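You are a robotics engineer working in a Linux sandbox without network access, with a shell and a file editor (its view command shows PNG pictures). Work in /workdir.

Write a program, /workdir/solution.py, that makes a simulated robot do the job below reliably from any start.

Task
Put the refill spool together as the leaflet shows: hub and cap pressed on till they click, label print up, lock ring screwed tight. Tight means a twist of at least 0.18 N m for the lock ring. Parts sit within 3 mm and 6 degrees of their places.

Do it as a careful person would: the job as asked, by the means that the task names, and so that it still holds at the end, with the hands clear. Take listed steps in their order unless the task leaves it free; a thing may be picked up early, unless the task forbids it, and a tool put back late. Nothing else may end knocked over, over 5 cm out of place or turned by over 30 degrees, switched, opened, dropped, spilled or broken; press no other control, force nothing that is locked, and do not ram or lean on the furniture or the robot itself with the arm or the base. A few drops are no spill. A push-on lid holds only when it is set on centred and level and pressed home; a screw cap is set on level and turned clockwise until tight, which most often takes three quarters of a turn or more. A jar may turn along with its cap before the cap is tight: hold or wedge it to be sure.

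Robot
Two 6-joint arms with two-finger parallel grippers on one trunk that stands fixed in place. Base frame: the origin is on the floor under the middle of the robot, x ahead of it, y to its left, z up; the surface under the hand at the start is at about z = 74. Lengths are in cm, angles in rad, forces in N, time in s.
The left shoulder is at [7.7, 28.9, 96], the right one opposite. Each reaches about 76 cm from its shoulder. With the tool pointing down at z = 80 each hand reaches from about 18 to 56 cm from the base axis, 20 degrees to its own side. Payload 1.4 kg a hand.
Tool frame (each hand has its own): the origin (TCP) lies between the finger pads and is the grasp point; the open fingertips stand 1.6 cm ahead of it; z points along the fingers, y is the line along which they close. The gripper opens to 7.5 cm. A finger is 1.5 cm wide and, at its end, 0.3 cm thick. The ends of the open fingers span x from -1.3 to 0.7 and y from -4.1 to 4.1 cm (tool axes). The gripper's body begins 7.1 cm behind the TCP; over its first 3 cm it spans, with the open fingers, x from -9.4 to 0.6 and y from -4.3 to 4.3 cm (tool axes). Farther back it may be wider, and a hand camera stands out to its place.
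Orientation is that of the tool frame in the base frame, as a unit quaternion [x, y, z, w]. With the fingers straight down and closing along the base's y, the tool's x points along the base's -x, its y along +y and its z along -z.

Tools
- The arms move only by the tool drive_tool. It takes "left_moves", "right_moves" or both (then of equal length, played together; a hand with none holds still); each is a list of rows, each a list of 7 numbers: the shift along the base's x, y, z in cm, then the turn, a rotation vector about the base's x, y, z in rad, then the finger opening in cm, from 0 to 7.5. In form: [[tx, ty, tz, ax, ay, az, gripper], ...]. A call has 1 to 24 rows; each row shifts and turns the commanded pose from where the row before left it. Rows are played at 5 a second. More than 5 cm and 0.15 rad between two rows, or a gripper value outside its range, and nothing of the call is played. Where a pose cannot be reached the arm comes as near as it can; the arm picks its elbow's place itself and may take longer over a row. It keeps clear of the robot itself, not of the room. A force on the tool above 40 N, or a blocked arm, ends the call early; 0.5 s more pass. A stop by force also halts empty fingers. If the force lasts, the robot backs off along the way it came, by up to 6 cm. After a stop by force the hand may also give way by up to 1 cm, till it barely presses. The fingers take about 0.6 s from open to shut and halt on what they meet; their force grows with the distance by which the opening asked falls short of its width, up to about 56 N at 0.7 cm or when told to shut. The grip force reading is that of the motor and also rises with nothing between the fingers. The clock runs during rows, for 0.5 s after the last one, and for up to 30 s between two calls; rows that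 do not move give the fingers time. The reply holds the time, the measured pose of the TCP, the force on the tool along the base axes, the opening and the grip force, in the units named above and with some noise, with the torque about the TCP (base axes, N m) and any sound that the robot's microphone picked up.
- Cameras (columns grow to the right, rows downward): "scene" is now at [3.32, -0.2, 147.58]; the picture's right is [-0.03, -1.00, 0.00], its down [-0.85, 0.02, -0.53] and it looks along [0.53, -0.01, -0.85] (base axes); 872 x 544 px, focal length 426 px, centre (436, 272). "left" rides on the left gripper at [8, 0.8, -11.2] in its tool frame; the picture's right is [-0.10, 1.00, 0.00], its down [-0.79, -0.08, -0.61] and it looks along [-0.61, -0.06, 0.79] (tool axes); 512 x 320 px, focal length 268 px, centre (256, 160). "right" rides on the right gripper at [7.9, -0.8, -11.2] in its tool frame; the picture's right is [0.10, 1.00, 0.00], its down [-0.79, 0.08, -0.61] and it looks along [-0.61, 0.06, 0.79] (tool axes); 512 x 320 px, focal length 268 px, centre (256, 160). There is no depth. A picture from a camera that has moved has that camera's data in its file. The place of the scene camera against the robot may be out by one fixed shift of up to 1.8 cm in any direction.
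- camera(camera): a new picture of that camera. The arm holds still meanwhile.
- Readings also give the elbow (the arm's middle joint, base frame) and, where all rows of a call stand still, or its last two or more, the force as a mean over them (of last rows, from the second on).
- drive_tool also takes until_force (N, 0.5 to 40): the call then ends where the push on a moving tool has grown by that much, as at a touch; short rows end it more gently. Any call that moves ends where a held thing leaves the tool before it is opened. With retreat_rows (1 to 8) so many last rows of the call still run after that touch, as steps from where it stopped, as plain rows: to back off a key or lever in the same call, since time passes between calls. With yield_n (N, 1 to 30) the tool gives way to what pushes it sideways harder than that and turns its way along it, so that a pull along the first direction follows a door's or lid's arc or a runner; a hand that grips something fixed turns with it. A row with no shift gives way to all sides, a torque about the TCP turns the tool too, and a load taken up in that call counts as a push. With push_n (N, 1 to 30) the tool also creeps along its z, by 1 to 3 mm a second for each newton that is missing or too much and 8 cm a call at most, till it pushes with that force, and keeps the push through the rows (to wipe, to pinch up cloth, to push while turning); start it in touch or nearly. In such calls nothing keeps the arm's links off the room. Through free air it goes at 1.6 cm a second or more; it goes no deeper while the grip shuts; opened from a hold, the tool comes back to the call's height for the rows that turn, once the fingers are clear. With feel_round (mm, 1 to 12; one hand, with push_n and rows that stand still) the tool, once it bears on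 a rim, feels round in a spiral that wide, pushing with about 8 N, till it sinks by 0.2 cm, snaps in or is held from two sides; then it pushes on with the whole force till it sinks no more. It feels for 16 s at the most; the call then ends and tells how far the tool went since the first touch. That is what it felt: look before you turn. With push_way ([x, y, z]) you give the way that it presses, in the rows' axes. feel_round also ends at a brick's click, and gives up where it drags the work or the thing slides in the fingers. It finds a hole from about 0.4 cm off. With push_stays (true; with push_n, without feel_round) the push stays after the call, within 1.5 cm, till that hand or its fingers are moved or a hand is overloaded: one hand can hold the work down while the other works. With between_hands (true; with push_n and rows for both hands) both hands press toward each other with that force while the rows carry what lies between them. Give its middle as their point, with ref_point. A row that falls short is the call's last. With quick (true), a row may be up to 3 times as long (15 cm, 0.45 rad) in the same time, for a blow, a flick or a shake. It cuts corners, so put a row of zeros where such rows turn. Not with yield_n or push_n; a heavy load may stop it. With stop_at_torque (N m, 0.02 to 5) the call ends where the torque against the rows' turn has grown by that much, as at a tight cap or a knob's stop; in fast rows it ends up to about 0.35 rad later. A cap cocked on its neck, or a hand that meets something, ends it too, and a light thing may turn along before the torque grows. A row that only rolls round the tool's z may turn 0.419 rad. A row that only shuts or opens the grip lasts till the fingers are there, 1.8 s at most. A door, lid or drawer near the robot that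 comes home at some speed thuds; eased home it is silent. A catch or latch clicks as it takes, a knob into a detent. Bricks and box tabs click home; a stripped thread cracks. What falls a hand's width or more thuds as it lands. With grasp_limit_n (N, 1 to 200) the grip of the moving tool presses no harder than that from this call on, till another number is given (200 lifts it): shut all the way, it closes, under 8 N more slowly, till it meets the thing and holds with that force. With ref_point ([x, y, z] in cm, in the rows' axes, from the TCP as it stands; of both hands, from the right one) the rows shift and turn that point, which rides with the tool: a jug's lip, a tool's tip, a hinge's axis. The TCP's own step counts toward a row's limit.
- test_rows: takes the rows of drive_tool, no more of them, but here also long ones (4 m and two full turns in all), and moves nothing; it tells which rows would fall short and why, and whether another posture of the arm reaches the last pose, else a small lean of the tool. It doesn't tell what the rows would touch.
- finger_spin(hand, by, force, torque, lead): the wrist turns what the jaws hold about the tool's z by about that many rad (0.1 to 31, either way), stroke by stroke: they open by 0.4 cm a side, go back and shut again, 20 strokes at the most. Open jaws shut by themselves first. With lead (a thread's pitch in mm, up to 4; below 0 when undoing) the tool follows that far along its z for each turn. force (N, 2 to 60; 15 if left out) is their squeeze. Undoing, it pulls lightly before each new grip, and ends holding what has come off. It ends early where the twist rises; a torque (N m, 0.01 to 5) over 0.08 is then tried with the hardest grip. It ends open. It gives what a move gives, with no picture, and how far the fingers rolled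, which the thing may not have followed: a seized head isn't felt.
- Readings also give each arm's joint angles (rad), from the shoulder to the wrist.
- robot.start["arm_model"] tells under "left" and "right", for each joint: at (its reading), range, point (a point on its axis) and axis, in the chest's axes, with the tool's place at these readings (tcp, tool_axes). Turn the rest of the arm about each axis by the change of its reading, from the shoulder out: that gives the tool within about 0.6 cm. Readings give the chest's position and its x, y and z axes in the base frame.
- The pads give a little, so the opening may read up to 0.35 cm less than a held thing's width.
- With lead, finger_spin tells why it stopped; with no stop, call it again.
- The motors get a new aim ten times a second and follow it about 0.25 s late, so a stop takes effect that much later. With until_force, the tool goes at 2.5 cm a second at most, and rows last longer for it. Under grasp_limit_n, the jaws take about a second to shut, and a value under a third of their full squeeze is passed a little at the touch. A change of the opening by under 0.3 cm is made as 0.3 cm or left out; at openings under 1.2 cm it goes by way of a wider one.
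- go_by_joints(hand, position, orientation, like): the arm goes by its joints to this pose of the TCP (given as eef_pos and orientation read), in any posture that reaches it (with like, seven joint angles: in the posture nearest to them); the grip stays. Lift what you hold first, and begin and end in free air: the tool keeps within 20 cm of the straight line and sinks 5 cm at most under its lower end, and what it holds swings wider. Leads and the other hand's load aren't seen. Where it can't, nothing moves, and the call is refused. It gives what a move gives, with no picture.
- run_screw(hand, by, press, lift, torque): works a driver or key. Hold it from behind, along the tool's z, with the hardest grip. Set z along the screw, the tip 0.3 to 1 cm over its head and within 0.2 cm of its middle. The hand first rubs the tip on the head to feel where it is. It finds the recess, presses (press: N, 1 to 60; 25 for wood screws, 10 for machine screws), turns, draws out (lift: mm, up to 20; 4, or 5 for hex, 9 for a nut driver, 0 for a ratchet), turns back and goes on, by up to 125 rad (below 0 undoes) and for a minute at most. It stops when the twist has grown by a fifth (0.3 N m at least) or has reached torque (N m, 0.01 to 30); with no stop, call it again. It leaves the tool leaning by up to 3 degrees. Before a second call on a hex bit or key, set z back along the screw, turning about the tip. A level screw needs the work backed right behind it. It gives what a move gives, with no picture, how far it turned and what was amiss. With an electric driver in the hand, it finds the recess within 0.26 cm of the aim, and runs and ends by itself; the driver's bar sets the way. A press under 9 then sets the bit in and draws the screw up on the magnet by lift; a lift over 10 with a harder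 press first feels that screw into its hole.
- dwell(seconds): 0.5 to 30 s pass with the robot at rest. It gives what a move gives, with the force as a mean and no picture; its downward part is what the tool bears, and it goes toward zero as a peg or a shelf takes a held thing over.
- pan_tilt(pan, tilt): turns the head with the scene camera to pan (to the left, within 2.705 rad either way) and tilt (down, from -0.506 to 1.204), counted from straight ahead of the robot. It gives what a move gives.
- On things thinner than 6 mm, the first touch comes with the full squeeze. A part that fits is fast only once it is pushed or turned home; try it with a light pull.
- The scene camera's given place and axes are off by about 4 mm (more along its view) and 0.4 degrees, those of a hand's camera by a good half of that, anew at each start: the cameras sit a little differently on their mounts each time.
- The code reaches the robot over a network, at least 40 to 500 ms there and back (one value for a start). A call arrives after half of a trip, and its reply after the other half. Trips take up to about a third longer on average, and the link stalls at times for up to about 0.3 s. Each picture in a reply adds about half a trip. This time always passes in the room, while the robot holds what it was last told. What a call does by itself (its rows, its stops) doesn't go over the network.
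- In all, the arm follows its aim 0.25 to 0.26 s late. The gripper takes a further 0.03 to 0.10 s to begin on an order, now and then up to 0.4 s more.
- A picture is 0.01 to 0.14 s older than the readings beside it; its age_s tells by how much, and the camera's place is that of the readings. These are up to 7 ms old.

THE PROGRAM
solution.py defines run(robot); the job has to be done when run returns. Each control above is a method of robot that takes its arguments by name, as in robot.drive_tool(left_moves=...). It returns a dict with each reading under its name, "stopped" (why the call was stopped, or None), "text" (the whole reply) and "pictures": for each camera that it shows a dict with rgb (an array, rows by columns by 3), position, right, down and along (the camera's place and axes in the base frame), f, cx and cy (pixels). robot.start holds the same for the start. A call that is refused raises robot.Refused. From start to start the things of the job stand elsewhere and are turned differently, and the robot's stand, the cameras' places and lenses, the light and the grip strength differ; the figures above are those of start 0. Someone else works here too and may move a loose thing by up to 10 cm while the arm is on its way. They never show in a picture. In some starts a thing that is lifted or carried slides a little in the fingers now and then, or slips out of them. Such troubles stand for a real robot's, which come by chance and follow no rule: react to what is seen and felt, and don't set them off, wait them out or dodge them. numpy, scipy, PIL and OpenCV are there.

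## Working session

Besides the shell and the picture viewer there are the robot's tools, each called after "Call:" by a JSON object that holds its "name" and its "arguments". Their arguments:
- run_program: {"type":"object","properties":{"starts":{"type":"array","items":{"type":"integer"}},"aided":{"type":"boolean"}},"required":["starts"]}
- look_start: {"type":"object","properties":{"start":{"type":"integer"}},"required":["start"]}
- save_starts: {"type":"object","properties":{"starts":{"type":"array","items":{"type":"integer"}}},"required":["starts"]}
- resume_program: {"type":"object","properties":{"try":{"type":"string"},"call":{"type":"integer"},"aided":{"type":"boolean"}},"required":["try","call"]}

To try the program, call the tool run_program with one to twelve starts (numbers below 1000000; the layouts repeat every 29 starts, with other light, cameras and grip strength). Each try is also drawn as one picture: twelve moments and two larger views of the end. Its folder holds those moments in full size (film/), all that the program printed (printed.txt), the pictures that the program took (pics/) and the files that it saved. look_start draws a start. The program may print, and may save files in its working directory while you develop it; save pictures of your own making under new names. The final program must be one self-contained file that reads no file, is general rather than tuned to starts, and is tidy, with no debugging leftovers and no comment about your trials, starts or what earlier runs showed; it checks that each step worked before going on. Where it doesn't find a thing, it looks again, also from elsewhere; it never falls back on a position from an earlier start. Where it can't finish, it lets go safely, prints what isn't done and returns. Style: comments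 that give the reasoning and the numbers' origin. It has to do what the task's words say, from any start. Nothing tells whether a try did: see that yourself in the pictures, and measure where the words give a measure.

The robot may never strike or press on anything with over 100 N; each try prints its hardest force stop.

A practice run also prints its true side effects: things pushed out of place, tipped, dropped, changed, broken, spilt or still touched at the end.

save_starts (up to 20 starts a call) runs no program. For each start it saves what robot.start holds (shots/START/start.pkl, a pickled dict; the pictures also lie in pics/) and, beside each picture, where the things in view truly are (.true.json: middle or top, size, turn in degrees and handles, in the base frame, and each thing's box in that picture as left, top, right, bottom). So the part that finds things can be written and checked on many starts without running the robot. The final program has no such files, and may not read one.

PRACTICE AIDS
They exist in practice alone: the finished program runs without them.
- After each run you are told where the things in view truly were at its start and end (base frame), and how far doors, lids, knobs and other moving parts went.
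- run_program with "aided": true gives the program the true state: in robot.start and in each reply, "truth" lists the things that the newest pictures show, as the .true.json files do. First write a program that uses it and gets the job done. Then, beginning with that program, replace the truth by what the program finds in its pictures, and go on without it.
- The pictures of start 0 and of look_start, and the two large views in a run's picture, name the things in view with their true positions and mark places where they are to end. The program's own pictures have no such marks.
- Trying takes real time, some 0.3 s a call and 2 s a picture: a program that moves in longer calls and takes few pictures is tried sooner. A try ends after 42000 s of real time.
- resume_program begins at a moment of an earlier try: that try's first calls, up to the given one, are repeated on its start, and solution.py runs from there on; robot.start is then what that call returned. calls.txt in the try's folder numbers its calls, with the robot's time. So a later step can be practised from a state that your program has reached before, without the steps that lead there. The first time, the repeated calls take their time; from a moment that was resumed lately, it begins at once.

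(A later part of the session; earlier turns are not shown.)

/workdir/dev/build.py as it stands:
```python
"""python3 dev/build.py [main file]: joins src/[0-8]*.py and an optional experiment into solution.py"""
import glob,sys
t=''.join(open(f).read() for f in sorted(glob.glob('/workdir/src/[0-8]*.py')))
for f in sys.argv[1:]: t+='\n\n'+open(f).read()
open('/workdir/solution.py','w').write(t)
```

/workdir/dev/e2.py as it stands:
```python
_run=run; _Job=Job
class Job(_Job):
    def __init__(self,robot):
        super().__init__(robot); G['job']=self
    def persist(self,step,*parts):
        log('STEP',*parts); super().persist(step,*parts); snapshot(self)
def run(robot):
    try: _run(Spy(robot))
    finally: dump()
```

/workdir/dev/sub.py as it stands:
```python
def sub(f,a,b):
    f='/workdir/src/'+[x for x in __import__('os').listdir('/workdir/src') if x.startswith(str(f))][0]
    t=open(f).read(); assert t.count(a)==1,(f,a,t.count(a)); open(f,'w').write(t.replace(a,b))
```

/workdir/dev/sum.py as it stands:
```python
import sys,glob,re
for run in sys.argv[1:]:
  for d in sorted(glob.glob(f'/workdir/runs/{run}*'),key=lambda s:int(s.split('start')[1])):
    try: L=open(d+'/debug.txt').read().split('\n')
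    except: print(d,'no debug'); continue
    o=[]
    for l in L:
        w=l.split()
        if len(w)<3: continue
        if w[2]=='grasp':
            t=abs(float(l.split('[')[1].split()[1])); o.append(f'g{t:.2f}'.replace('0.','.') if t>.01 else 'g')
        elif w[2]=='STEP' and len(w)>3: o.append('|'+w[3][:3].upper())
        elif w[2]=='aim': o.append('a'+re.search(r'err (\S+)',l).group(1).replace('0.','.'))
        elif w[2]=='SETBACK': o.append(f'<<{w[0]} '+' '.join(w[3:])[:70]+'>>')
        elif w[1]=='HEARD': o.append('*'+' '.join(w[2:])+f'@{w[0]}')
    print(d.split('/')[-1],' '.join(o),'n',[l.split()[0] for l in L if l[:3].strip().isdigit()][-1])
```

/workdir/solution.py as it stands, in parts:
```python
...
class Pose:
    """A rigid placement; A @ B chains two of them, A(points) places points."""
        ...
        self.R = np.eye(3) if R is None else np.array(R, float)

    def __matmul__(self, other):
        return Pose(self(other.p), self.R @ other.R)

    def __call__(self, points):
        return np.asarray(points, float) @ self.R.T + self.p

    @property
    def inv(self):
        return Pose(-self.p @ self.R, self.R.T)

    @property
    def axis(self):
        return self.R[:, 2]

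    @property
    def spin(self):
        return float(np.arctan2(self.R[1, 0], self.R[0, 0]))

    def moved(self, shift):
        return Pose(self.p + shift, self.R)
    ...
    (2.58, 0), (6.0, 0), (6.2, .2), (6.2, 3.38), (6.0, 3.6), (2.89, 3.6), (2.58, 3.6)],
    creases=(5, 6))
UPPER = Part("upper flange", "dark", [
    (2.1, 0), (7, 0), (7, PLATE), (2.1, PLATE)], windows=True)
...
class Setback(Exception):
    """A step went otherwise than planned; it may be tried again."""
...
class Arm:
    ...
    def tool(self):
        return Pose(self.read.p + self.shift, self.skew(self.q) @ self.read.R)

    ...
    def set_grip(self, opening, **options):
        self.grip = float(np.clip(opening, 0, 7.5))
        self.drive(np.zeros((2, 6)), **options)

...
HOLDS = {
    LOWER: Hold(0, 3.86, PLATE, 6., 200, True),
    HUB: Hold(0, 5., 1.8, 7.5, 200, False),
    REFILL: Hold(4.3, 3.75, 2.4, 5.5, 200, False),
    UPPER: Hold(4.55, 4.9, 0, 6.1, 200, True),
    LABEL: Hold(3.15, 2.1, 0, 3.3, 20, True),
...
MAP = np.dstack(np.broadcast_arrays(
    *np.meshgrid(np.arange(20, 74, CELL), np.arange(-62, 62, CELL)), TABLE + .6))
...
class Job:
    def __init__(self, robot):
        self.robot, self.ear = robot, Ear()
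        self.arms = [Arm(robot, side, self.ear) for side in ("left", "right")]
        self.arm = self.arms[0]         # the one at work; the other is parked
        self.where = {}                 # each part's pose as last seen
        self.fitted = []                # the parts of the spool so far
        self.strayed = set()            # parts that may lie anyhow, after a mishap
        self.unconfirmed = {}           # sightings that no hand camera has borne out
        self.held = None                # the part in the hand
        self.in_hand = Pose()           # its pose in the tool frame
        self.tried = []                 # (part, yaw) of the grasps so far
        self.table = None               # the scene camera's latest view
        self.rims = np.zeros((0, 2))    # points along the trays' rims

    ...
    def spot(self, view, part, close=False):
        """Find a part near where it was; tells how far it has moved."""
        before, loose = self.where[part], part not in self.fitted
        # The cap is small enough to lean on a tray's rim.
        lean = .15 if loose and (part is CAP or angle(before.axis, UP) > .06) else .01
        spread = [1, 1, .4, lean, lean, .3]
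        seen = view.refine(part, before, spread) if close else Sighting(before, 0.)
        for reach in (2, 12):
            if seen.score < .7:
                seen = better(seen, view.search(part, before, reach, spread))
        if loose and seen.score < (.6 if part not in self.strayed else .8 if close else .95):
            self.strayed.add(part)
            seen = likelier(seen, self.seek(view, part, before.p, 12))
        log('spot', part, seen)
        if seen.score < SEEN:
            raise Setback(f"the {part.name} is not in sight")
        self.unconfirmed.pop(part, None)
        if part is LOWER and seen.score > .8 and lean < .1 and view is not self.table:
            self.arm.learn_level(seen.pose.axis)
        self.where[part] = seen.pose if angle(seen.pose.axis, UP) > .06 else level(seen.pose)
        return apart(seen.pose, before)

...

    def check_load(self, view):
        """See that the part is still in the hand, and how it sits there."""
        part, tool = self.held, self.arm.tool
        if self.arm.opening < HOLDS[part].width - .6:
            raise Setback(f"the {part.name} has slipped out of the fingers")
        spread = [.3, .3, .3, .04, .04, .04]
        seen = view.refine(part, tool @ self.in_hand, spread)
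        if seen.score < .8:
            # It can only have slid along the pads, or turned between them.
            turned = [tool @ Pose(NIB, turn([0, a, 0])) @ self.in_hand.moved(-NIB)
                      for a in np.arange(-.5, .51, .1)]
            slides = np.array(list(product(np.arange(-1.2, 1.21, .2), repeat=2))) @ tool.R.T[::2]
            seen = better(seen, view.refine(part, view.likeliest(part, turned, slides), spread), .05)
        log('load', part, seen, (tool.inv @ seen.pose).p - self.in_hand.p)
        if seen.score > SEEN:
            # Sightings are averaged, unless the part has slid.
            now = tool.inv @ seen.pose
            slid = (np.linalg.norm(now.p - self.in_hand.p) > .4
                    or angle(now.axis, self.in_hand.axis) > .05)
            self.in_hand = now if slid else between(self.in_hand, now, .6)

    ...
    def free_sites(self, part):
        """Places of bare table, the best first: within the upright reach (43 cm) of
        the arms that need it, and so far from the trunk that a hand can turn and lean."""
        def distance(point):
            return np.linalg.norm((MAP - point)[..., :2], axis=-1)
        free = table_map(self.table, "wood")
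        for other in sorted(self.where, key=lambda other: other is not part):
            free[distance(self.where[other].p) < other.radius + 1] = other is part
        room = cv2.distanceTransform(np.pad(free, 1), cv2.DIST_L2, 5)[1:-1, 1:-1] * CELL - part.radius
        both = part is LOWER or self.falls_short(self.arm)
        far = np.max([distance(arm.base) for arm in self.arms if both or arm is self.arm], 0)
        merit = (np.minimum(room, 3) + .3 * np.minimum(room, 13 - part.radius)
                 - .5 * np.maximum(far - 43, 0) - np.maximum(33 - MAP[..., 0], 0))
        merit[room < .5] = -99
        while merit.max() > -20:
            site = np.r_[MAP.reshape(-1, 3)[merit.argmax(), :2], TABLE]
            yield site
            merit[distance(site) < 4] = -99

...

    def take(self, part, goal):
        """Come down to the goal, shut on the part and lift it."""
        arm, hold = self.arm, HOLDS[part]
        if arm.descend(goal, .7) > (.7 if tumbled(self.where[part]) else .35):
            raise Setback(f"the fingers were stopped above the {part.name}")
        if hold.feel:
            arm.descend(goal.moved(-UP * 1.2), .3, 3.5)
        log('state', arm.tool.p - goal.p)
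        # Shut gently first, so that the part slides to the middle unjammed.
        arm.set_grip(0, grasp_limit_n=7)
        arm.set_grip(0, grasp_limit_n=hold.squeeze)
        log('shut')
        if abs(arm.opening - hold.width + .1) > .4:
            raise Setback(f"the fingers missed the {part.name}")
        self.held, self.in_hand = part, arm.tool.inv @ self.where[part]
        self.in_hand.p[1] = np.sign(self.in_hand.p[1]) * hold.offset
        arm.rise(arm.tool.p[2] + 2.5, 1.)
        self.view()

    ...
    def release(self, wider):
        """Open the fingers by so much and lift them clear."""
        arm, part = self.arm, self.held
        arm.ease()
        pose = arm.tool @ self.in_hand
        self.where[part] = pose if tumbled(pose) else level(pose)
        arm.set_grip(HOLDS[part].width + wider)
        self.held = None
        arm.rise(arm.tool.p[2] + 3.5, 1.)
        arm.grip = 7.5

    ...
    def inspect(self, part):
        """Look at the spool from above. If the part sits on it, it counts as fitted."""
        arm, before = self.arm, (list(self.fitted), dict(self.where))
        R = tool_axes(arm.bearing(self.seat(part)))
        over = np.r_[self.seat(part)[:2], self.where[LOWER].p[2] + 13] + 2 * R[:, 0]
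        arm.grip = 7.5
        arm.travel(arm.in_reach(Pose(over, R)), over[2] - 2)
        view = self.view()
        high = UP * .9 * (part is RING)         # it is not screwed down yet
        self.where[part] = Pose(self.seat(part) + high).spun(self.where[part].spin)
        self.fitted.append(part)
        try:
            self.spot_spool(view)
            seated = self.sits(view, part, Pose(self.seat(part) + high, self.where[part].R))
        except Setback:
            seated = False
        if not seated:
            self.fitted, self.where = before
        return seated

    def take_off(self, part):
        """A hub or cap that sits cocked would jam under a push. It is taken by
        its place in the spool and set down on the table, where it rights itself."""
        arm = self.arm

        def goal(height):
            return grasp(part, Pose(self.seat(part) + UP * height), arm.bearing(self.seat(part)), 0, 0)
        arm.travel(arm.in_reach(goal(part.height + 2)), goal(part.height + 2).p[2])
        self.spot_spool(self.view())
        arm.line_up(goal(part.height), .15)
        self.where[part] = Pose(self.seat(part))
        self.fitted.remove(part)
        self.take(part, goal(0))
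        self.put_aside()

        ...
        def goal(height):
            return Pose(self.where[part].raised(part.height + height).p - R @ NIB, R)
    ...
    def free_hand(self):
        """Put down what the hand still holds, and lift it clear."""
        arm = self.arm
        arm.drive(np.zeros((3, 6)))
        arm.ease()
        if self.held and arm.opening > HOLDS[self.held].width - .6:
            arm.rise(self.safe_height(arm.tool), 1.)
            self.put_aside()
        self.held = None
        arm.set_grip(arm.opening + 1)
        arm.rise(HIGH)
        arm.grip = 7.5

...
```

```bash
cd /workdir && cat > /tmp/p.py <<'E'
exec(open('dev/sub.py').read())
sub(20,"    creases=(5, 6))\nPARTS","    creases=(1, 4, 5, 6))\nPARTS")
sub(50,"""        if loose and seen.score < (.6 if part not in self.strayed else .8 if close else .95):
""","""        # After a mishap even a fair match may be the wrong posture, unless a
        # nearer look has told that already.
        doubt = .95 if part in self.unconfirmed else .8 if close else .6
        if loose and seen.score < (doubt if part in self.strayed else .6):
""")
sub(50,"""        self.in_hand = Pose()           # its pose in the tool frame
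""","""        self.in_hand = Pose()           # its pose in the tool frame
        self.width = 0.                 # the opening as the fingers shut on it
""")
sub(50,"""        if self.arm.opening < HOLDS[part].width - .6:
            raise""","""        if self.slipped:
            raise""")
sub(50,"""    def check_load(self, view):
""","""    @property
    def slipped(self):
        return self.arm.opening < self.width - .6

    def check_load(self, view):
""")
sub(50,"""    def take(self, part, goal):
        \"\"\"Come down to the goal, shut on the part and lift it.\"\"\"
""","""    def take(self, part, goal, anyhow=False):
        \"\"\"Come down to the goal, shut on the part and lift it.\"\"\"
""")
sub(50,"""        if abs(arm.opening - hold.width + .1) > .4:
            raise Setback(f"the fingers missed the {part.name}")
        self.held, self.in_hand = part, arm.tool.inv @ self.where[part]
""","""        if arm.opening < 1 or abs(arm.opening - hold.width + .1) > .4 and not anyhow:
            raise Setback(f"the fingers missed the {part.name}")
        self.held, self.width, self.in_hand = part, arm.opening, arm.tool.inv @ self.where[part]
""")
sub(50,"arm.set_grip(HOLDS[part].width + wider)","arm.set_grip(max(self.width, HOLDS[part].width) + wider)")
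sub(50,"""- np.maximum(33 - MAP[..., 0], 0))
""","""- np.maximum(33 - MAP[..., 0], 0)
                 - .1 * np.maximum(abs(MAP[..., 1]) - 25, 0))
""")
sub(60,"self.take(part, goal(0))","self.take(part, goal(0), anyhow=True)")
sub(60,"if self.held and arm.opening > HOLDS[self.held].width - .6:","if self.held and not self.slipped:")
sub(60,"""        if not seated:
            self.fitted, self.where = before
""","""        if seated:
            self.unconfirmed.pop(part, None)
        else:
            self.fitted, self.where = before
""")
E
python3 /tmp/p.py && python3 dev/build.py dev/dbg.py dev/e2.py && python3 -c "import ast;ast.parse(open('solution.py').read())"
```

```text
(no output)
```

Call:
{"name": "run_program", "arguments": {"starts": [20,21,22,23,24,25,26,27,28], "aided": true}}

```text
start 20: the program ran to its end; ended at 877 s after 675 calls; force stops 0; side effects: none; picture: runs/034_start20/film.png
truly, at the start (base frame, cm): lower flange middle [53.1, 3.1, 74.6], turned 113.0 degrees; filament refill middle [59.6, 30.2, 76.2], turned -180.0 degrees; upper flange middle [55.7, -27.5, 76.4], turned -88.0 degrees; label ring middle [45.9, -39.9, 76.3], turned -88.0 degrees; desiccant cartridge middle [63.9, 19.7, 76.8], turned 130.0 degrees; refill hub middle [45.4, 25.4, 77.2], turned 115.0 degrees; lock ring middle [44.0, -11.9, 74.7], turned -103.0 degrees; hub cap middle [54.1, -43.3, 75.3], turned -31.0 degrees; flange tray middle [51.8, -32.5, 75.1], turned -88.0 degrees; refill tray middle [53.5, 28.8, 74.6], turned -91.0 degrees
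truly, at the end (base frame, cm): lower flange middle [33.3, -0.8, 74.6], turned -15.0 degrees; filament refill middle [33.4, -0.8, 76.2], turned 178.0 degrees; upper flange middle [33.4, -0.8, 78.4], turned -20.0 degrees; label ring middle [33.3, -0.7, 78.7], turned -45.0 degrees; desiccant cartridge middle [33.2, -0.8, 76.8], turned 87.0 degrees; refill hub middle [33.3, -0.8, 77.2], turned 60.0 degrees; lock ring middle [33.3, -0.8, 79.5], turned -93.0 degrees; hub cap middle [33.3, -0.8, 80.3], turned 91.0 degrees; near end flap middle [40.0, 73.5, 74.1], turned to 150.0 degrees (shut 0.0, open 170.0); flange tray middle [51.8, -32.5, 75.1], turned -88.0 degrees; refill tray middle [53.5, 28.8, 74.6], turned -91.0 degrees
truly, parts that move: near end flap turns from 0 (shut) to 170 (open) degrees: 150 at the start, 150 to 150 on the way, 150 at the end
Trying again: the desiccant cartridge has not come to sit on its place.
The spool is put together.

start 21: the program ran to its end; ended at 1076 s after 611 calls; force stops 0; side effects: none; picture: runs/034_start21/film.png
truly, at the start (base frame, cm): lower flange middle [46.8, 8.4, 74.6], turned 148.0 degrees; filament refill middle [54.8, 43.0, 76.2], turned -90.0 degrees; upper flange middle [54.2, -14.8, 76.4], turned -93.0 degrees; label ring middle [43.3, -26.2, 76.3], turned -93.0 degrees; desiccant cartridge middle [49.5, 29.9, 76.8], turned -155.0 degrees; refill hub middle [42.7, 39.9, 77.2], turned 72.0 degrees; lock ring middle [40.5, -17.7, 75.1], turned -147.0 degrees; hub cap middle [59.9, -28.7, 75.3], turned 68.0 degrees; flange tray middle [49.9, -19.3, 75.1], turned -93.0 degrees; refill tray middle [50.7, 40.9, 74.6], turned -90.0 degrees
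truly, at the end (base frame, cm): lower flange middle [31.7, 5.0, 74.6], turned 134.0 degrees; filament refill middle [31.7, 5.1, 76.2], turned -174.0 degrees; upper flange middle [31.7, 5.0, 78.4], turned -108.0 degrees; label ring middle [31.8, 5.0, 78.7], turned -50.0 degrees; refill hub middle [31.7, 5.0, 77.2], turned 14.0 degrees; lock ring middle [31.7, 5.0, 79.5], turned -101.0 degrees; hub cap middle [31.7, 5.0, 80.3], turned 116.0 degrees; refill tray middle [50.7, 40.9, 74.6], turned -90.0 degrees; near end flap middle [40.0, 83.5, 74.1], turned to 150.0 degrees (shut 0.0, open 170.0)
truly, parts that move: near end flap turns from 0 (shut) to 170 (open) degrees: 150 at the start, 150 to 150 on the way, 150 at the end
The spool is put together.

start 22: the program ran to its end; ended at 844 s after 661 calls; force stops 0; side effects: none; picture: runs/034_start22/film.png
truly, at the start (base frame, cm): lower flange middle [48.3, 10.4, 74.6], turned 93.0 degrees; filament refill middle [55.3, 41.8, 76.2], turned -1.0 degrees; upper flange middle [56.0, -15.7, 76.4], turned -90.0 degrees; label ring middle [45.8, -27.7, 76.3], turned -90.0 degrees; desiccant cartridge middle [55.2, 27.0, 76.8], turned -44.0 degrees; refill hub middle [41.7, 43.6, 77.2], turned 153.0 degrees; lock ring middle [34.8, -16.0, 74.7], turned -51.0 degrees; hub cap middle [54.1, -31.6, 75.3], turned -25.0 degrees; refill tray middle [51.2, 39.1, 74.6], turned -96.0 degrees; flange tray middle [52.0, -20.5, 75.1], turned -90.0 degrees; refill spool leaflet middle [77.3, 9.8, 87.3], turned -89.0 degrees
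truly, at the end (base frame, cm): lower flange middle [33.2, 2.6, 74.6], turned 73.0 degrees; filament refill middle [33.2, 2.5, 76.2], turned -29.0 degrees; upper flange middle [33.3, 2.6, 78.4], turned -71.0 degrees; label ring middle [33.3, 2.6, 78.7], turned -47.0 degrees; refill hub middle [33.2, 2.6, 77.2], turned 90.0 degrees; lock ring middle [33.2, 2.6, 79.5], turned -41.0 degrees; hub cap middle [33.2, 2.6, 80.3], turned 42.0 degrees; refill tray middle [51.2, 39.1, 74.6], turned -96.0 degrees; near end flap middle [40.0, 83.5, 74.1], turned to 150.0 degrees (shut 0.0, open 170.0)
truly, parts that move: near end flap turns from 0 (shut) to 170 (open) degrees: 150 at the start, 150 to 150 on the way, 150 at the end
The spool is put together.

start 23: the program ran to its end; ended at 955 s after 655 calls; force stops 0; side effects: none; picture: runs/034_start23/film.png
truly, at the start (base frame, cm): lower flange middle [51.8, 7.5, 74.6], turned -37.0 degrees; filament refill middle [53.4, 38.7, 76.2], turned -91.0 degrees; upper flange middle [56.0, -20.7, 76.4], turned -90.0 degrees; label ring middle [45.8, -32.7, 76.3], turned -90.0 degrees; desiccant cartridge middle [66.4, 31.3, 76.4], turned -144.0 degrees; refill hub middle [41.7, 30.4, 77.2], turned 125.0 degrees; lock ring middle [28.9, -15.0, 74.7], turned 25.0 degrees; hub cap middle [52.2, -40.6, 75.2], turned 5.0 degrees; refill tray middle [50.3, 34.2, 74.6], turned -91.0 degrees; flange tray middle [52.0, -25.5, 75.1], turned -90.0 degrees
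truly, at the end (base frame, cm): lower flange middle [35.8, -0.2, 74.6], turned 18.0 degrees; filament refill middle [35.8, -0.3, 76.2], turned -167.0 degrees; upper flange middle [35.8, -0.2, 78.4], turned -44.0 degrees; label ring middle [35.8, -0.2, 78.7], turned -53.0 degrees; desiccant cartridge middle [35.9, -0.2, 76.8], turned 161.0 degrees; refill hub middle [35.8, -0.2, 77.2], turned 75.0 degrees; lock ring middle [35.8, -0.2, 79.5], turned 21.0 degrees; hub cap middle [35.8, -0.2, 80.3], turned 135.0 degrees; refill tray middle [50.3, 34.2, 74.6], turned -91.0 degrees; near end flap middle [40.0, 78.5, 74.1], turned to 150.0 degrees (shut 0.0, open 170.0)
truly, parts that move: near end flap turns from 0 (shut) to 170 (open) degrees: 150 at the start, 150 to 150 on the way, 150 at the end
The spool is put together.

start 24: the program ran to its end; ended at 842 s after 648 calls; force stops 0; side effects: none; picture: runs/034_start24/film.png
truly, at the start (base frame, cm): lower flange middle [47.8, -4.2, 74.6], turned -180.0 degrees; filament refill middle [56.0, 34.5, 76.2], turned -25.0 degrees; upper flange middle [54.8, -29.2, 76.4], turned -100.0 degrees; label ring middle [42.7, -39.2, 76.3], turned -100.0 degrees; desiccant cartridge middle [53.9, 18.5, 76.8], turned -46.0 degrees; refill hub middle [43.1, 24.8, 77.2], turned -90.0 degrees; lock ring middle [36.5, -19.1, 74.7], turned -121.0 degrees; hub cap middle [59.4, -42.8, 75.4], turned -152.0 degrees; flange tray middle [50.1, -33.2, 75.1], turned -100.0 degrees; refill tray middle [51.2, 27.8, 74.6], turned -81.0 degrees
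truly, at the end (base frame, cm): lower flange middle [33.2, -3.9, 74.6], turned -103.0 degrees; filament refill middle [33.2, -4.1, 76.2], turned -83.0 degrees; upper flange middle [33.2, -4.0, 78.4], turned -109.0 degrees; label ring middle [33.2, -4.0, 78.7], turned -61.0 degrees; desiccant cartridge middle [33.3, -4.0, 76.8], turned -142.0 degrees; refill hub middle [33.2, -3.9, 77.2], turned -146.0 degrees; lock ring middle [33.2, -3.9, 79.5], turned -96.0 degrees; hub cap middle [33.2, -3.9, 80.3], turned -95.0 degrees; near end flap middle [40.0, 73.5, 74.1], turned to 150.0 degrees (shut 0.0, open 170.0); flange tray middle [50.1, -33.2, 75.1], turned -100.0 degrees; refill tray middle [51.3, 27.8, 74.6], turned -81.0 degrees
truly, parts that move: near end flap turns from 0 (shut) to 170 (open) degrees: 150 at the start, 150 to 150 on the way, 150 at the end
The spool is put together.

start 25: the program ran to its end; ended at 1157 s after 833 calls; force stops 3, the hardest at 41 N; side effects: none; picture: runs/034_start25/film.png
truly, at the start (base frame, cm): lower flange middle [52.1, -7.6, 74.6], turned 80.0 degrees; filament refill middle [62.3, 29.7, 76.2], turned 95.0 degrees; upper flange middle [57.1, -31.6, 76.4], turned -72.0 degrees; label ring middle [51.0, -46.1, 76.3], turned -72.0 degrees; desiccant cartridge middle [58.3, 17.2, 76.8], turned 123.0 degrees; refill hub middle [48.1, 28.2, 77.2], turned -158.0 degrees; lock ring middle [36.0, -30.4, 74.7], turned 126.0 degrees; hub cap middle [60.1, -43.7, 75.3], turned 145.0 degrees; flange tray middle [54.7, -37.4, 75.1], turned -72.0 degrees; refill tray middle [56.6, 26.8, 74.6], turned -86.0 degrees; near end flap middle [45.0, 68.5, 74.1], turned to 150.0 degrees (shut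 0.0, open 170.0)
truly, at the end (base frame, cm): lower flange middle [33.3, -3.7, 74.6], turned 9.0 degrees; filament refill middle [33.4, -3.7, 76.2], turned 66.0 degrees; upper flange middle [33.3, -3.7, 78.4], turned 163.0 degrees; label ring middle [33.2, -3.7, 78.7], turned -170.0 degrees; desiccant cartridge middle [33.2, -3.7, 76.8], turned 86.0 degrees; refill hub middle [33.3, -3.7, 77.2], turned 1.0 degrees; lock ring middle [33.3, -3.7, 79.5], turned -1.0 degrees; hub cap middle [33.3, -3.7, 80.3], turned -111.0 degrees; near end flap middle [45.0, 68.5, 74.1], turned to 150.0 degrees (shut 0.0, open 170.0); flange tray middle [54.8, -37.4, 75.1], turned -72.0 degrees
truly, parts that move: near end flap turns from 0 (shut) to 170 (open) degrees: 150 at the start, 150 to 150 on the way, 150 at the end
Trying again: the left arm was stopped: stopped in row 4 (left hand): the held thing left the tool; the commanded pose is now the measured one.
Trying again: the left arm was stopped: stopped in row 4 (left hand): the held thing left the tool; the commanded pose is now the measured one.
Trying again: the right arm was stopped: stopped in row 3 (right hand): the held thing left the tool; the commanded pose is now the measured one.
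The spool is put together.

start 26: the program ran to its end; ended at 1579 s after 1112 calls; force stops 0; side effects: none; picture: runs/034_start26/film.png
truly, at the start (base frame, cm): lower flange middle [47.7, 7.7, 74.6], turned -2.0 degrees; filament refill middle [51.1, 41.9, 76.2], turned -177.0 degrees; upper flange middle [55.3, -16.4, 76.4], turned -85.0 degrees; label ring middle [46.0, -29.2, 76.3], turned -85.0 degrees; refill hub middle [44.2, 27.5, 77.2], turned -87.0 degrees; lock ring middle [44.0, -19.1, 75.1], turned 42.0 degrees; hub cap middle [57.1, -39.6, 74.9], turned 86.0 degrees; flange tray middle [51.6, -21.5, 75.1], turned -85.0 degrees; refill tray middle [50.7, 35.4, 74.6], turned -87.0 degrees
truly, at the end (base frame, cm): lower flange middle [31.5, 8.9, 74.6], turned 42.0 degrees; filament refill middle [31.5, 9.0, 76.2], turned 128.0 degrees; upper flange middle [31.6, 9.0, 78.4], turned -21.0 degrees; label ring middle [31.6, 9.0, 78.7], turned -27.0 degrees; refill hub middle [31.5, 8.9, 77.2], turned -112.0 degrees; lock ring middle [31.5, 8.9, 79.5], turned 88.0 degrees; hub cap middle [31.5, 8.9, 80.3], turned 22.0 degrees; refill tray middle [50.7, 35.4, 74.6], turned -87.0 degrees; near end flap middle [40.0, 78.5, 74.1], turned to 150.0 degrees (shut 0.0, open 170.0); flange tray middle [51.7, -21.5, 75.1], turned -85.0 degrees
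truly, parts that move: near end flap turns from 0 (shut) to 170 (open) degrees: 150 at the start, 150 to 150 on the way, 150 at the end
Trying again: the upper flange is not in sight.
Trying again: the upper flange is not in sight.
Trying again: the upper flange is not in sight.
Trying again: the upper flange is not in sight.
Trying again: the upper flange is not in sight.
Trying again: the upper flange is not in sight.
Trying again: the upper flange is not in sight.
Trying again: the cap does not slide on.
The spool is put together.

start 27: the program ran to its end; ended at 1270 s after 851 calls; force stops 0; side effects: none; picture: runs/034_start27/film.png
truly, at the start (base frame, cm): lower flange middle [52.7, 2.0, 74.6], turned -179.0 degrees; filament refill middle [54.1, 48.7, 76.2], turned 11.0 degrees; upper flange middle [55.7, -18.2, 76.4], turned -87.0 degrees; label ring middle [46.2, -30.7, 76.3], turned -87.0 degrees; desiccant cartridge middle [61.3, 37.3, 76.8], turned -122.0 degrees; refill hub middle [32.7, 30.8, 76.8], turned -36.0 degrees; lock ring middle [39.6, -2.3, 74.7], turned 152.0 degrees; hub cap middle [59.4, -33.3, 75.3], turned -81.0 degrees; flange tray middle [52.0, -23.2, 75.1], turned -87.0 degrees; refill tray middle [52.5, 41.7, 74.6], turned -88.0 degrees
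truly, at the end (base frame, cm): lower flange middle [48.1, 21.9, 75.2], turned -176.0 degrees; filament refill middle [48.1, 21.6, 76.8], turned -85.0 degrees; upper flange middle [48.1, 21.5, 79.0], turned -119.0 degrees; label ring middle [48.1, 21.5, 79.3], turned -35.0 degrees; desiccant cartridge middle [48.2, 21.5, 79.6], turned -165.0 degrees; refill hub middle [48.2, 21.6, 77.8], turned -69.0 degrees; lock ring middle [48.2, 21.4, 80.1], turned 152.0 degrees; hub cap middle [59.4, -33.3, 75.3], turned -81.0 degrees; refill tray middle [52.5, 41.9, 74.6], turned -88.0 degrees; flange tray middle [52.0, -23.2, 75.1], turned -87.0 degrees; near end flap middle [40.0, 83.5, 74.1], turned to 150.0 degrees (shut 0.0, open 170.0)
truly, parts that move: near end flap turns from 0 (shut) to 170 (open) degrees: 150 at the start, 150 to 150 on the way, 150 at the end
Trying again: the desiccant cartridge has not come to sit on its place.
Trying again: the desiccant cartridge cannot be taken where it lies.
Trying again: the fingers missed the desiccant cartridge.
Trying again: the desiccant cartridge cannot be taken where it lies.
Trying again: the desiccant cartridge cannot be taken where it lies.
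Trying again: the desiccant cartridge cannot be taken where it lies.
Trying again: the upper flange is not in sight.
Not done: desiccant cartridge, cap; the upper flange is not in sight.

start 28: the program ran to its end; ended at 913 s after 685 calls; force stops 0; side effects: none; picture: runs/034_start28/film.png
truly, at the start (base frame, cm): lower flange middle [46.6, 7.8, 74.6], turned -144.0 degrees; filament refill middle [53.2, 42.0, 76.2], turned -160.0 degrees; upper flange middle [55.6, -24.3, 76.4], turned -91.0 degrees; label ring middle [45.2, -36.2, 76.3], turned -91.0 degrees; refill hub middle [32.4, 31.4, 76.8], turned 91.0 degrees; lock ring middle [34.3, -8.8, 74.7], turned 125.0 degrees; hub cap middle [58.1, -36.1, 75.3], turned 171.0 degrees; flange tray middle [51.5, -29.1, 75.1], turned -91.0 degrees; refill tray middle [53.3, 36.3, 74.6], turned -90.0 degrees
truly, at the end (base frame, cm): lower flange middle [34.7, 5.2, 74.6], turned -45.0 degrees; filament refill middle [34.6, 5.2, 76.2], turned 140.0 degrees; upper flange middle [34.7, 5.2, 78.4], turned -54.0 degrees; label ring middle [34.7, 5.2, 78.7], turned -38.0 degrees; refill hub middle [34.7, 5.2, 77.2], turned 51.0 degrees; lock ring middle [34.7, 5.2, 79.5], turned 131.0 degrees; hub cap middle [34.7, 5.2, 80.3], turned 129.0 degrees; refill tray middle [53.3, 36.3, 74.6], turned -90.0 degrees; near end flap middle [40.0, 78.5, 74.1], turned to 150.0 degrees (shut 0.0, open 170.0); flange tray middle [51.5, -29.1, 75.1], turned -91.0 degrees
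truly, parts that move: near end flap turns from 0 (shut) to 170 (open) degrees: 150 at the start, 150 to 150 on the way, 150 at the end
The spool is put together.
```

```bash
cd /workdir; python3 dev/sum.py 034
```

```text
034_start20 |LOW g.21 |HUB g a.21 *snap@113 |REF g a.14 |UPP g a.28 |LAB g a.24 |LOC g a.09 |DES g.49 a.23 <<581 the desiccant cartridge has not come to sit on its place>> |CAP g.77 a.18 *snap@664 n 664
034_start21 |LOW g |HUB g a.06 *snap@96 |REF g a.14 |UPP g a.18 |LAB g a.08 |LOC g a.19 |DES g a.07 |CAP g.28 a.07 *snap@602 n 602
034_start22 |LOW g |HUB g a.07 *snap@104 |REF g a.04 |UPP g a.10 |LAB g a.25 |LOC g a.11 |DES g a.04 |CAP g a.20 a.76 a.05 *snap@650 n 650
034_start23 |LOW g |HUB g a.06 *snap@109 |REF g a.42 |UPP g a.17 |LAB g a.17 |LOC g a.13 |DES g.56 a.07 |CAP g a.03 *snap@643 n 643
034_start24 |LOW g |HUB g a.17 *snap@113 |REF g a.20 |UPP g a.17 |LAB g a.07 |LOC g a.20 |DES g a.31 |CAP g.42 a.06 *snap@638 n 638
034_start25 |LOW g |HUB g a.08 *snap@108 |REF g <<134 the left arm was stopped: stopped in row 4 (left hand): the held thing>> g <<165 the left arm was stopped: stopped in row 4 (left hand): the held thing>> g a.21 |UPP g a.13 |LAB g a.09 |LOC g a.17 *pop@364 *snap@582 |DES g.28 a.17 |CAP g.35 <<751 the right arm was stopped: stopped in row 3 (right hand): the held thi>> g.42 a.11 *snap@823 n 823
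034_start26 |LOW g |HUB g a.05 *snap@100 |REF g a.14 |UPP g a.21 |LAB g a.10 |LOC g a.02 <<396 the upper flange is not in sight>> <<444 the upper flange is not in sight>> <<505 the upper flange is not in sight>> <<556 the upper flange is not in sight>> <<603 the upper flange is not in sight>> <<651 the upper flange is not in sight>> <<698 the upper flange is not in sight>> |DES g a.09 |CAP g a.26 a.06 a.16 a.18 a.23 <<1008 the cap does not slide on>> g a.04 *snap@1103 n 1103
034_start27 |LOW g.28 |HUB g a.12 *snap@99 |REF g a.07 |UPP g.84 g a.04 |LAB g g a.12 |LOC g a.17 |DES g.35 a.20 <<616 the desiccant cartridge has not come to sit on its place>> <<650 the desiccant cartridge cannot be taken where it lies>> g.49 <<689 the fingers missed the desiccant cartridge>> <<724 the desiccant cartridge cannot be taken where it lies>> <<752 the desiccant cartridge cannot be taken where it lies>> <<784 the desiccant cartridge cannot be taken where it lies>> g <<830 the upper flange is not in sight>> <<849 the upper flange is not in sight>> n 849
034_start28 |LOW g |HUB g a.12 *snap@110 |REF g a.55 a.09 |UPP g a.25 |LAB g a.12 |LOC g a.07 |DES g a.53 |CAP g a.03 *snap@675 n 675
```

```bash
cd /workdir && ls -ld --time-style=full-iso runs/034_*/debug.txt; nproc; sed -n '/STEP lock/,$p' runs/034_start26/debug.txt | cut -c1-170 | head -70
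```

```text
-rw-r--r-- 1 agent agent 19866 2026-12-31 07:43:33.349851614 +0000 runs/034_start20/debug.txt
-rw-r--r-- 1 agent agent 18657 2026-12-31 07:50:38.636745155 +0000 runs/034_start21/debug.txt
-rw-r--r-- 1 agent agent 19003 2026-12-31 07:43:08.206800992 +0000 runs/034_start22/debug.txt
-rw-r--r-- 1 agent agent 18803 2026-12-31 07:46:59.085294251 +0000 runs/034_start23/debug.txt
-rw-r--r-- 1 agent agent 18735 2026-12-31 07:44:02.176084745 +0000 runs/034_start24/debug.txt
-rw-r--r-- 1 agent agent 25931 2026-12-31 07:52:53.184991175 +0000 runs/034_start25/debug.txt
-rw-r--r-- 1 agent agent 29651 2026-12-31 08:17:00.085782553 +0000 runs/034_start26/debug.txt
-rw-r--r-- 1 agent agent 25492 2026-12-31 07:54:33.065933381 +0000 runs/034_start27/debug.txt
-rw-r--r-- 1 agent agent 19207 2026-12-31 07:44:37.014892569 +0000 runs/034_start28/debug.txt
2
251 r STEP lock r true [ 44.  -19.1  74.4] t0
255 r spot lock r true [ 44.  -19.1  74.4] t0 s0.96 [ 43.75 -19.54  73.47] lean[0.08 0.09]
258 r spot lock r true [ 44.  -19.1  74.4] t0 s0.94 [ 43.85 -19.74  73.58] lean[0.24 0.05]
260 r grasp [ 0.31  0.   -1.  ]
262 r state [ 0.06 -0.07  0.07] p[ 43.9  -19.81  76.06] F[-1.7  1.2  1.4] Tz -0.01 op 6.9 gf 0.1 
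264 r shut p[ 43.9  -19.8   76.05] F[-0.7 -0.9  1.5] Tz -0.04 op 5.34 gf 56.7 
266 r load lock r true [ 44.6 -19.2  76.6] t0 s0.94 [ 44.33 -19.65  75.87] lean[-0.24 -0.  ] [-0.02  0.04 -0.  ]
270 r load lock r true [33.   0.8 83.1] t1 s0.87 [32.51  1.11 82.7 ] lean[0.07 0.97] [ 0.07  0.   -0.11]
270 r spot upper  true [33.1  0.7 78.2] t0 s0.91 [32.54  1.04 77.76] lean[0.51 0.05]
270 r neck hub true [33.1  0.7 74.4] t0 s0.84 [32.57  1.21 73.96] lean[0.   0.01]
272 r load lock r true [33.   0.9 81.5] t1 s0.90 [32.6   1.26 81.09] lean[0.13 0.96] [ 0.01  0.01 -0.02]
272 r spot upper  true [33.1  0.7 78.2] t0 s0.94 [32.61  1.05 77.73] lean[ 0.37 -0.03]
272 r neck hub true [33.1  0.7 74.4] t0 s0.81 [32.73  1.14 73.93] lean[ 0.01 -0.  ]
276 r load lock r true [33.   0.8 80.6] t1 s0.90 [32.58  1.11 80.15] lean[0.46 0.81] [-0.01  0.01  0.01]
276 r spot upper  true [33.1  0.7 78.2] t0 s0.94 [32.63  1.   77.73] lean[ 0.38 -0.16]
276 r neck hub true [33.1  0.7 74.4] t0 s0.66 [32.64  1.02 73.93] lean[-0.   -0.01]
277 r aim lock r believed [ 0.01 -0.02  1.68] true [0.  0.  1.7] err 0.02 lean [0.84 0.85] t1
279 r state 0.12 p[32.84  1.15 81.59] F[1.2 0.2 2.4] Tz 0.01 op 5.38 gf 9.3 
280 r state p[32.83  1.16 81.55] F[-0.1  0.9  5.4] Tz -0.02 op 5.38 gf 9.7 
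286 r spot upper  true [33.2  0.8 78.2] t0 s0.92 [32.77  1.16 77.77] lean[0.33 0.1 ]
286 r neck hub true [33.2  0.8 74.4] t0 s0.77 [32.69  1.06 73.95] lean[-0.01 -0.01]
286 r inspect lock r true [33.2  0.8 79.7] t0 s0.95 [32.73  1.11 79.22] lean[0.5  0.22] [ 0.04  0.05 -0.05]
294 l spot upper  true [33.2  0.8 78.2] t0 s0.88 [32.71  1.75 78.62] lean[0.02 0.05]
294 l neck hub true [33.2  0.8 74.4] t0 s0.65 [32.66  1.67 74.79] lean[0.01 0.01]
294 l ring lock r true [33.2  0.8 79.7] t0 s0.92 [32.71  1.76 80.04] lean[-0.96 -0.47] [0.04 0.09 0.82]
303 l state 3.8 p[32.82  1.97 81.53] F[-0.8  0.3  9.6] Tz 0.04 op 5.42 gf 15.1 
312 l spot upper  true [33.2  0.8 78.2] t0 s0.89 [32.75  1.83 78.57] lean[0.17 0.11]
312 l neck hub true [33.1  0.8 74.4] t0 s0.72 [32.72  1.78 74.74] lean[-0.01  0.  ]
312 l ring lock r true [33.1  0.8 79.5] t0 s0.94 [32.72  1.83 79.79] lean[-0.38 -0.01] [0.01 0.06 0.62]
319 l state 3.8 p[32.68  1.93 81.26] F[-0.5 -0.9  8.5] Tz 0.02 op 5.38 gf 14.0 
329 l spot upper  true [33.1  0.8 78.2] t0 s0.90 [32.71  1.86 78.63] lean[0.22 0.1 ]
329 l neck hub true [33.   0.8 74.4] t0 s0.73 [32.65  1.83 74.8 ] lean[-0.    0.01]
329 l ring lock r true [33.   0.8 79.3] t0 s0.94 [32.66  1.88 79.63] lean[-0.26  0.24] [0.01 0.04 0.41]
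336 l state 3.8 p[32.58  1.89 81.22] F[-1.2  0.4 10. ] Tz 0.04 op 5.38 gf 14.0 
345 l spot upper  true [33.1  0.8 78.2] t0 s0.89 [32.74  1.84 78.6 ] lean[0.17 0.11]
345 l neck hub true [33.   0.8 74.4] t0 s0.80 [32.66  1.83 74.77] lean[-0.01  0.  ]
345 l ring lock r true [33.   0.8 79.2] t0 s0.94 [32.66  1.86 79.45] lean[0.1  0.23] [0.   0.03 0.25]
352 l state 3.8 p[32.43  1.88 81.  ] F[-0.7 -1.2 10. ] Tz 0.0 op 5.34 gf 16.1 
361 l spot upper  true [32.9  0.8 78.2] t0 s0.89 [32.55  1.84 78.62] lean[0.18 0.11]
361 l neck hub true [32.9  0.8 74.4] t0 s0.81 [32.51  1.81 74.79] lean[-0.01  0.  ]
361 l ring lock r true [32.9  0.8 79. ] t0 s0.94 [32.52  1.86 79.27] lean[-0.26 -0.14] [0.01 0.04 0.05]
367 r spot upper  true [32.9  0.8 78.2] t0 s0.87 [32.54  0.4  77.1 ] lean[-0.09  0.08]
367 r neck hub true [32.9  0.8 74.4] t0 s0.91 [32.45  0.3  73.28] lean[-0.    0.01]
371 r spot upper  true [32.9  0.8 78.2] t0 s0.86 [32.36  0.66 77.07] lean[-0.09  0.07]
371 r neck hub true [32.9  0.8 74.4] t0 s0.78 [32.35  0.73 73.27] lean[0.01 0.02]
378 r state [-0.04  0.07 -0.12] p[32.33 -6.7  74.49] F[-2.1 -2.5  5.7] Tz 0.01 op 0.0 gf 46.0 
379 r state [ 0.07  0.51 -0.56] p[32.44 -6.26 74.05] F[-2.6 -4.4 12.1] Tz 0.0 op 0.0 gf 45.9 
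387 l spot upper  true [33.   1.5 78.2] t0 s0.44 [32.71  3.13 77.27] lean[ 0.29 -0.28]
396 l SETBACK the upper flange is not in sight
405 l spot upper  true [33.   1.5 78.2] t0 s0.83 [32.54  1.81 77.98] lean[-0.2  -0.11]
409 l spot upper  true [33.   1.5 78.2] t0 s0.90 [32.43  2.42 78.62] lean[ 0.02 -0.04]
409 l neck hub true [32.9  1.5 74.4] t0 s0.82 [32.38  2.4  74.79] lean[-0.01  0.  ]
409 l ring lock r true [32.9  1.5 79. ] t0 s0.95 [32.41  2.44 79.28] lean[-0.39 -0.14] [0.03 0.04 0.06]
416 r spot upper  true [33.   1.5 78.2] t0 s0.75 [32.24  0.76 77.54] lean[0.97 0.46]
416 r neck hub true [32.9  1.5 74.4] t0 s0.90 [32.22  0.55 73.72] lean[ 0.   -0.02]
420 r spot upper  true [33.   1.5 78.2] t0 s0.87 [32.36  1.36 77.09] lean[-0.12  0.08]
420 r neck hub true [32.9  1.5 74.4] t0 s0.83 [32.34  1.43 73.29] lean[0.   0.02]
427 r state [-0.03  0.11  0.01] p[32.34 -5.96 74.64] F[-0.8 -0.1  3.3] Tz 0.02 op 0.0 gf 0.0 
428 r state [ 0.05  0.43 -0.48] p[32.42 -5.64 74.15] F[-2.9 -4.7 12.9] Tz 0.0 op 0.0 gf 0.2 
436 l spot upper  true [32.9  2.3 78.2] t0 s0.38 [34.6   3.5  76.92] lean[ 0.39 -0.1 ]
444 l SETBACK the upper flange is not in sight
453 l spot upper  true [32.9  2.3 78.2] t0 s0.83 [32.51  2.61 78.03] lean[-0.1  -0.12]
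458 l spot upper  true [32.9  2.3 78.2] t0 s0.89 [32.43  3.2  78.58] lean[-0.01 -0.05]
458 l neck hub true [32.9  2.3 74.4] t0 s0.77 [32.38  3.17 74.75] lean[0.   0.02]
458 l ring lock r true [32.9  2.3 79. ] t0 s0.94 [32.41  3.22 79.24] lean[-0.33  0.01] [0.03 0.05 0.06]
466 l state 1.27 p[32.39  3.13 81.4 ] F[ 0.  -0.3  8.1] Tz 0.04 op 5.42 gf 9.4 
477 r spot upper  true [32.8  2.4 78.2] t0 s0.80 [32.13  1.66 77.49] lean[0.71 0.66]
477 r neck hub true [32.7  2.3 74.4] t0 s0.92 [32.1   1.46 73.68] lean[-0.01 -0.04]
481 r spot upper  true [32.8  2.4 78.2] t0 s0.87 [32.18  2.22 77.13] lean[-0.18  0.05]
481 r neck hub true [32.7  2.3 74.4] t0 s0.83 [32.13  2.31 73.34] lean[0.   0.03]
```

```bash
cd /workdir && grep -v HEARD runs/034_start27/debug.txt | cut -c1-165 | awk 'NR<=26 || /STEP|SETBACK|grasp|aside|aim|inspect/' | head -90
```

```text
  0 l STEP
  5 l survey lower  true [52.7  2.  74. ] t0 s0.89 [51.52  2.34 73.98] lean[ 0.17 -0.  ]
  5 l survey hub true [32.7 30.8 74. ] t0 s0.77 [31.59 31.21 74.01] lean[0.27 0.34]
  5 l survey refill true [54.1 48.7 74.4] t0 s0.88 [53.07 49.16 74.35] lean[ 0.01 -0.07]
  5 l survey upper  true [ 55.7 -18.2  76.2] t0 s0.77 [ 54.45 -17.89  76.31] lean[ 0.48 -0.07]
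  5 l survey label  true [ 46.2 -30.7  76.2] t0 s0.99 [ 44.99 -30.51  76.18] lean[ 0.25 -0.  ]
  5 l survey lock r true [39.6 -2.3 74. ] t0 s0.95 [38.38 -1.95 74.  ] lean[0.19 0.04]
  5 l survey desicc true [61.3 37.3 74.4] t0 s0.79 [60.5  37.92 74.14] lean[-0.15 -0.08]
  5 l survey cap true [ 59.4 -33.3  74.4] t0 s0.94 [ 58.27 -33.2   74.22] lean[-0.09  0.15]
  8 r calib lower  true [52.7  2.  74. ] t0 s0.86 [53.3   4.31 76.01] lean[-3.8  -3.96]
 13 r calib lower  true [52.7  2.  74. ] t0 s0.87 [52.54  3.81 75.38] lean[-0.06 -0.47]
 13 r zeros [-4.96  2.92 -0.45] [-1.02 -1.37 -1.37]
 19 l calib lower  true [52.7  2.  74. ] t0 s0.87 [53.03  1.07 74.5 ] lean[-1.33 -0.56]
 24 l calib lower  true [52.7  2.  74. ] t0 s0.84 [52.73  1.57 74.11] lean[-0.27 -0.27]
 24 l zeros [-0.88  1.42  2.62] [-1.53  0.54 -0.1 ]
SNAP 24
 24 l STEP lower  true [52.7  2.  74. ] t0
 29 l spot lower  true [52.7  2.  74. ] t0 s0.87 [51.26  1.95 74.25] lean[-0.22  0.1 ]
 32 l spot lower  true [52.7  2.  74. ] t0 s0.85 [51.09  1.85 74.14] lean[-0.08  0.08]
 34 l grasp [-0.54  0.28 -1.  ]
 41 l state [ 0.35 -0.3  -0.04] p[51.07  1.78 76.19] F[ 2.8 -1.3  5.5] Tz -0.02 op 6.0 gf 0.1 
 43 l shut p[51.11  1.7  76.2 ] F[ 1.5 -0.6  5. ] Tz -0.04 op 3.73 gf 55.6 
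 46 l load lower  true [52.8  1.8 77. ] t0 s0.89 [51.28  1.6  77.32] lean[-0.31  0.39] [-0.09 -0.01  0.05]
 50 l load lower  true [34.4 10.8 76.3] t0 s0.85 [32.91 10.89 76.37] lean[0.01 0.12] [-0.03 -0.01  0.03]
 61 l spot lower  true [34.7 10.7 74. ] t0 s0.84 [33.22 10.81 74.1 ] lean[ 0.06 -0.05]
SNAP 61
 61 l STEP hub true [32.7 30.8 74. ] t0
 70 l grasp [ 0.02  0.   -1.  ]
 94 l aim hub believed [-0.08 -0.01  1.18] true [-0.2  0.   1.2] err 0.12 lean [ 0.51 -0.36] t1
108 l inspect hub true [34.6 10.7 74.4] t0 s0.86 [33.15 10.89 74.44] lean[-0.22 -0.2 ] [-0.    0.03  0.12]
108 l STEP refill true [54.1 48.7 74.4] t0
121 l grasp [1.37 0.   1.  ]
147 l aim refill believed [0.07 0.01 4.3 ] true [0.  0.  4.1] err 0.07 lean [ 1.92 -0.97] t1
156 l inspect refill true [34.5 10.3 74.4] t0 s0.95 [32.92 10.6  74.45] lean[ 0.42 -0.11] [0.04 0.02 0.01]
156 l STEP upper  true [ 55.7 -18.2  76.2] t0
167 l grasp [-0.52  0.84  1.  ]
188 l aside 0.82 False
218 l grasp [ 0.24  0.   -1.  ]
241 l aim upper  believed [0.16 0.1  2.11] true [0.2 0.1 0.8] err 0.04 lean [6.29 6.95] t9
251 l inspect upper  true [34.4 10.3 78.2] t0 s0.89 [33.   10.64 78.12] lean[ 0.18 -0.06] [-0.04 -0.04  0.  ]
251 l STEP label  true [ 46.2 -30.7  76.2] t0
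262 r grasp [ 0.02  0.   -1.  ]
272 r aside -0.01 False
299 l grasp [-0.99  0.   -1.  ]
324 l aim label  believed [0.18 0.11 1.66] true [0.3 0.1 0.7] err 0.12 lean [6.43 6.73] t9
334 l inspect label  true [34.3 10.3 78.6] t0 s0.98 [32.9  10.66 78.69] lean[ 0.89 -0.11] [-0.13 -0.01  0.16]
334 l STEP lock r true [39.6 -2.3 74. ] t0
343 l grasp [-0.76  0.   -1.  ]
362 l aim lock r believed [-0.03 -0.06  1.63] true [0.  0.1 1.6] err 0.17 lean [ 1.17 -0.51] t1
371 l inspect lock r true [34.4 10.5 79.7] t0 s0.93 [32.99 10.49 79.51] lean[-0.04  1.93] [ 0.07 -0.1  -0.15]
571 l STEP desicc true [61.2 37.5 74.4] t0
583 l grasp [ 0.13  0.35 -1.  ]
604 l aim desicc believed [ 0.05 -0.06  6.23] true [ 0.2 -0.2  6. ] err 0.20 lean [ 0.74 -0.55] t2
616 l inspect desicc true [34.9 12.  76.5] t3 s0.00 [33.27 12.46 74.28] lean[0. 0.] [0. 0. 0.]
616 l SETBACK the desiccant cartridge has not come to sit on its place
626 l inspect desicc true [34.9 12.  76.5] t3 s0.02 [33.25 12.21 74.5 ] lean[0. 0.] [0.   0.   0.21]
650 l SETBACK the desiccant cartridge cannot be taken where it lies
660 l inspect desicc true [34.9 12.  76.5] t3 s0.00 [33.26 12.23 74.26] lean[0. 0.] [0. 0. 0.]
682 l grasp [-0.55  0.49 -1.  ]
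689 l SETBACK the fingers missed the desiccant cartridge
699 l inspect desicc true [35.6 12.1 76.5] t3 s0.00 [33.97 12.27 74.26] lean[0. 0.] [0. 0. 0.]
724 l SETBACK the desiccant cartridge cannot be taken where it lies
732 l inspect desicc true [35.6 12.1 76.5] t3 s0.02 [33.94 12.25 74.13] lean[0. 0.] [ 0.    0.   -0.11]
752 l SETBACK the desiccant cartridge cannot be taken where it lies
762 l inspect desicc true [35.6 12.1 76.5] t3 s0.03 [33.99 12.33 74.46] lean[0. 0.] [0.   0.   0.21]
784 l SETBACK the desiccant cartridge cannot be taken where it lies
793 l inspect desicc true [35.6 12.1 76.5] t3 s0.03 [33.94 12.2  74.33] lean[0. 0.] [0.   0.   0.02]
815 l grasp [-1.3  0.  -1. ]
830 l SETBACK the upper flange is not in sight
849 l SETBACK the upper flange is not in sight
```

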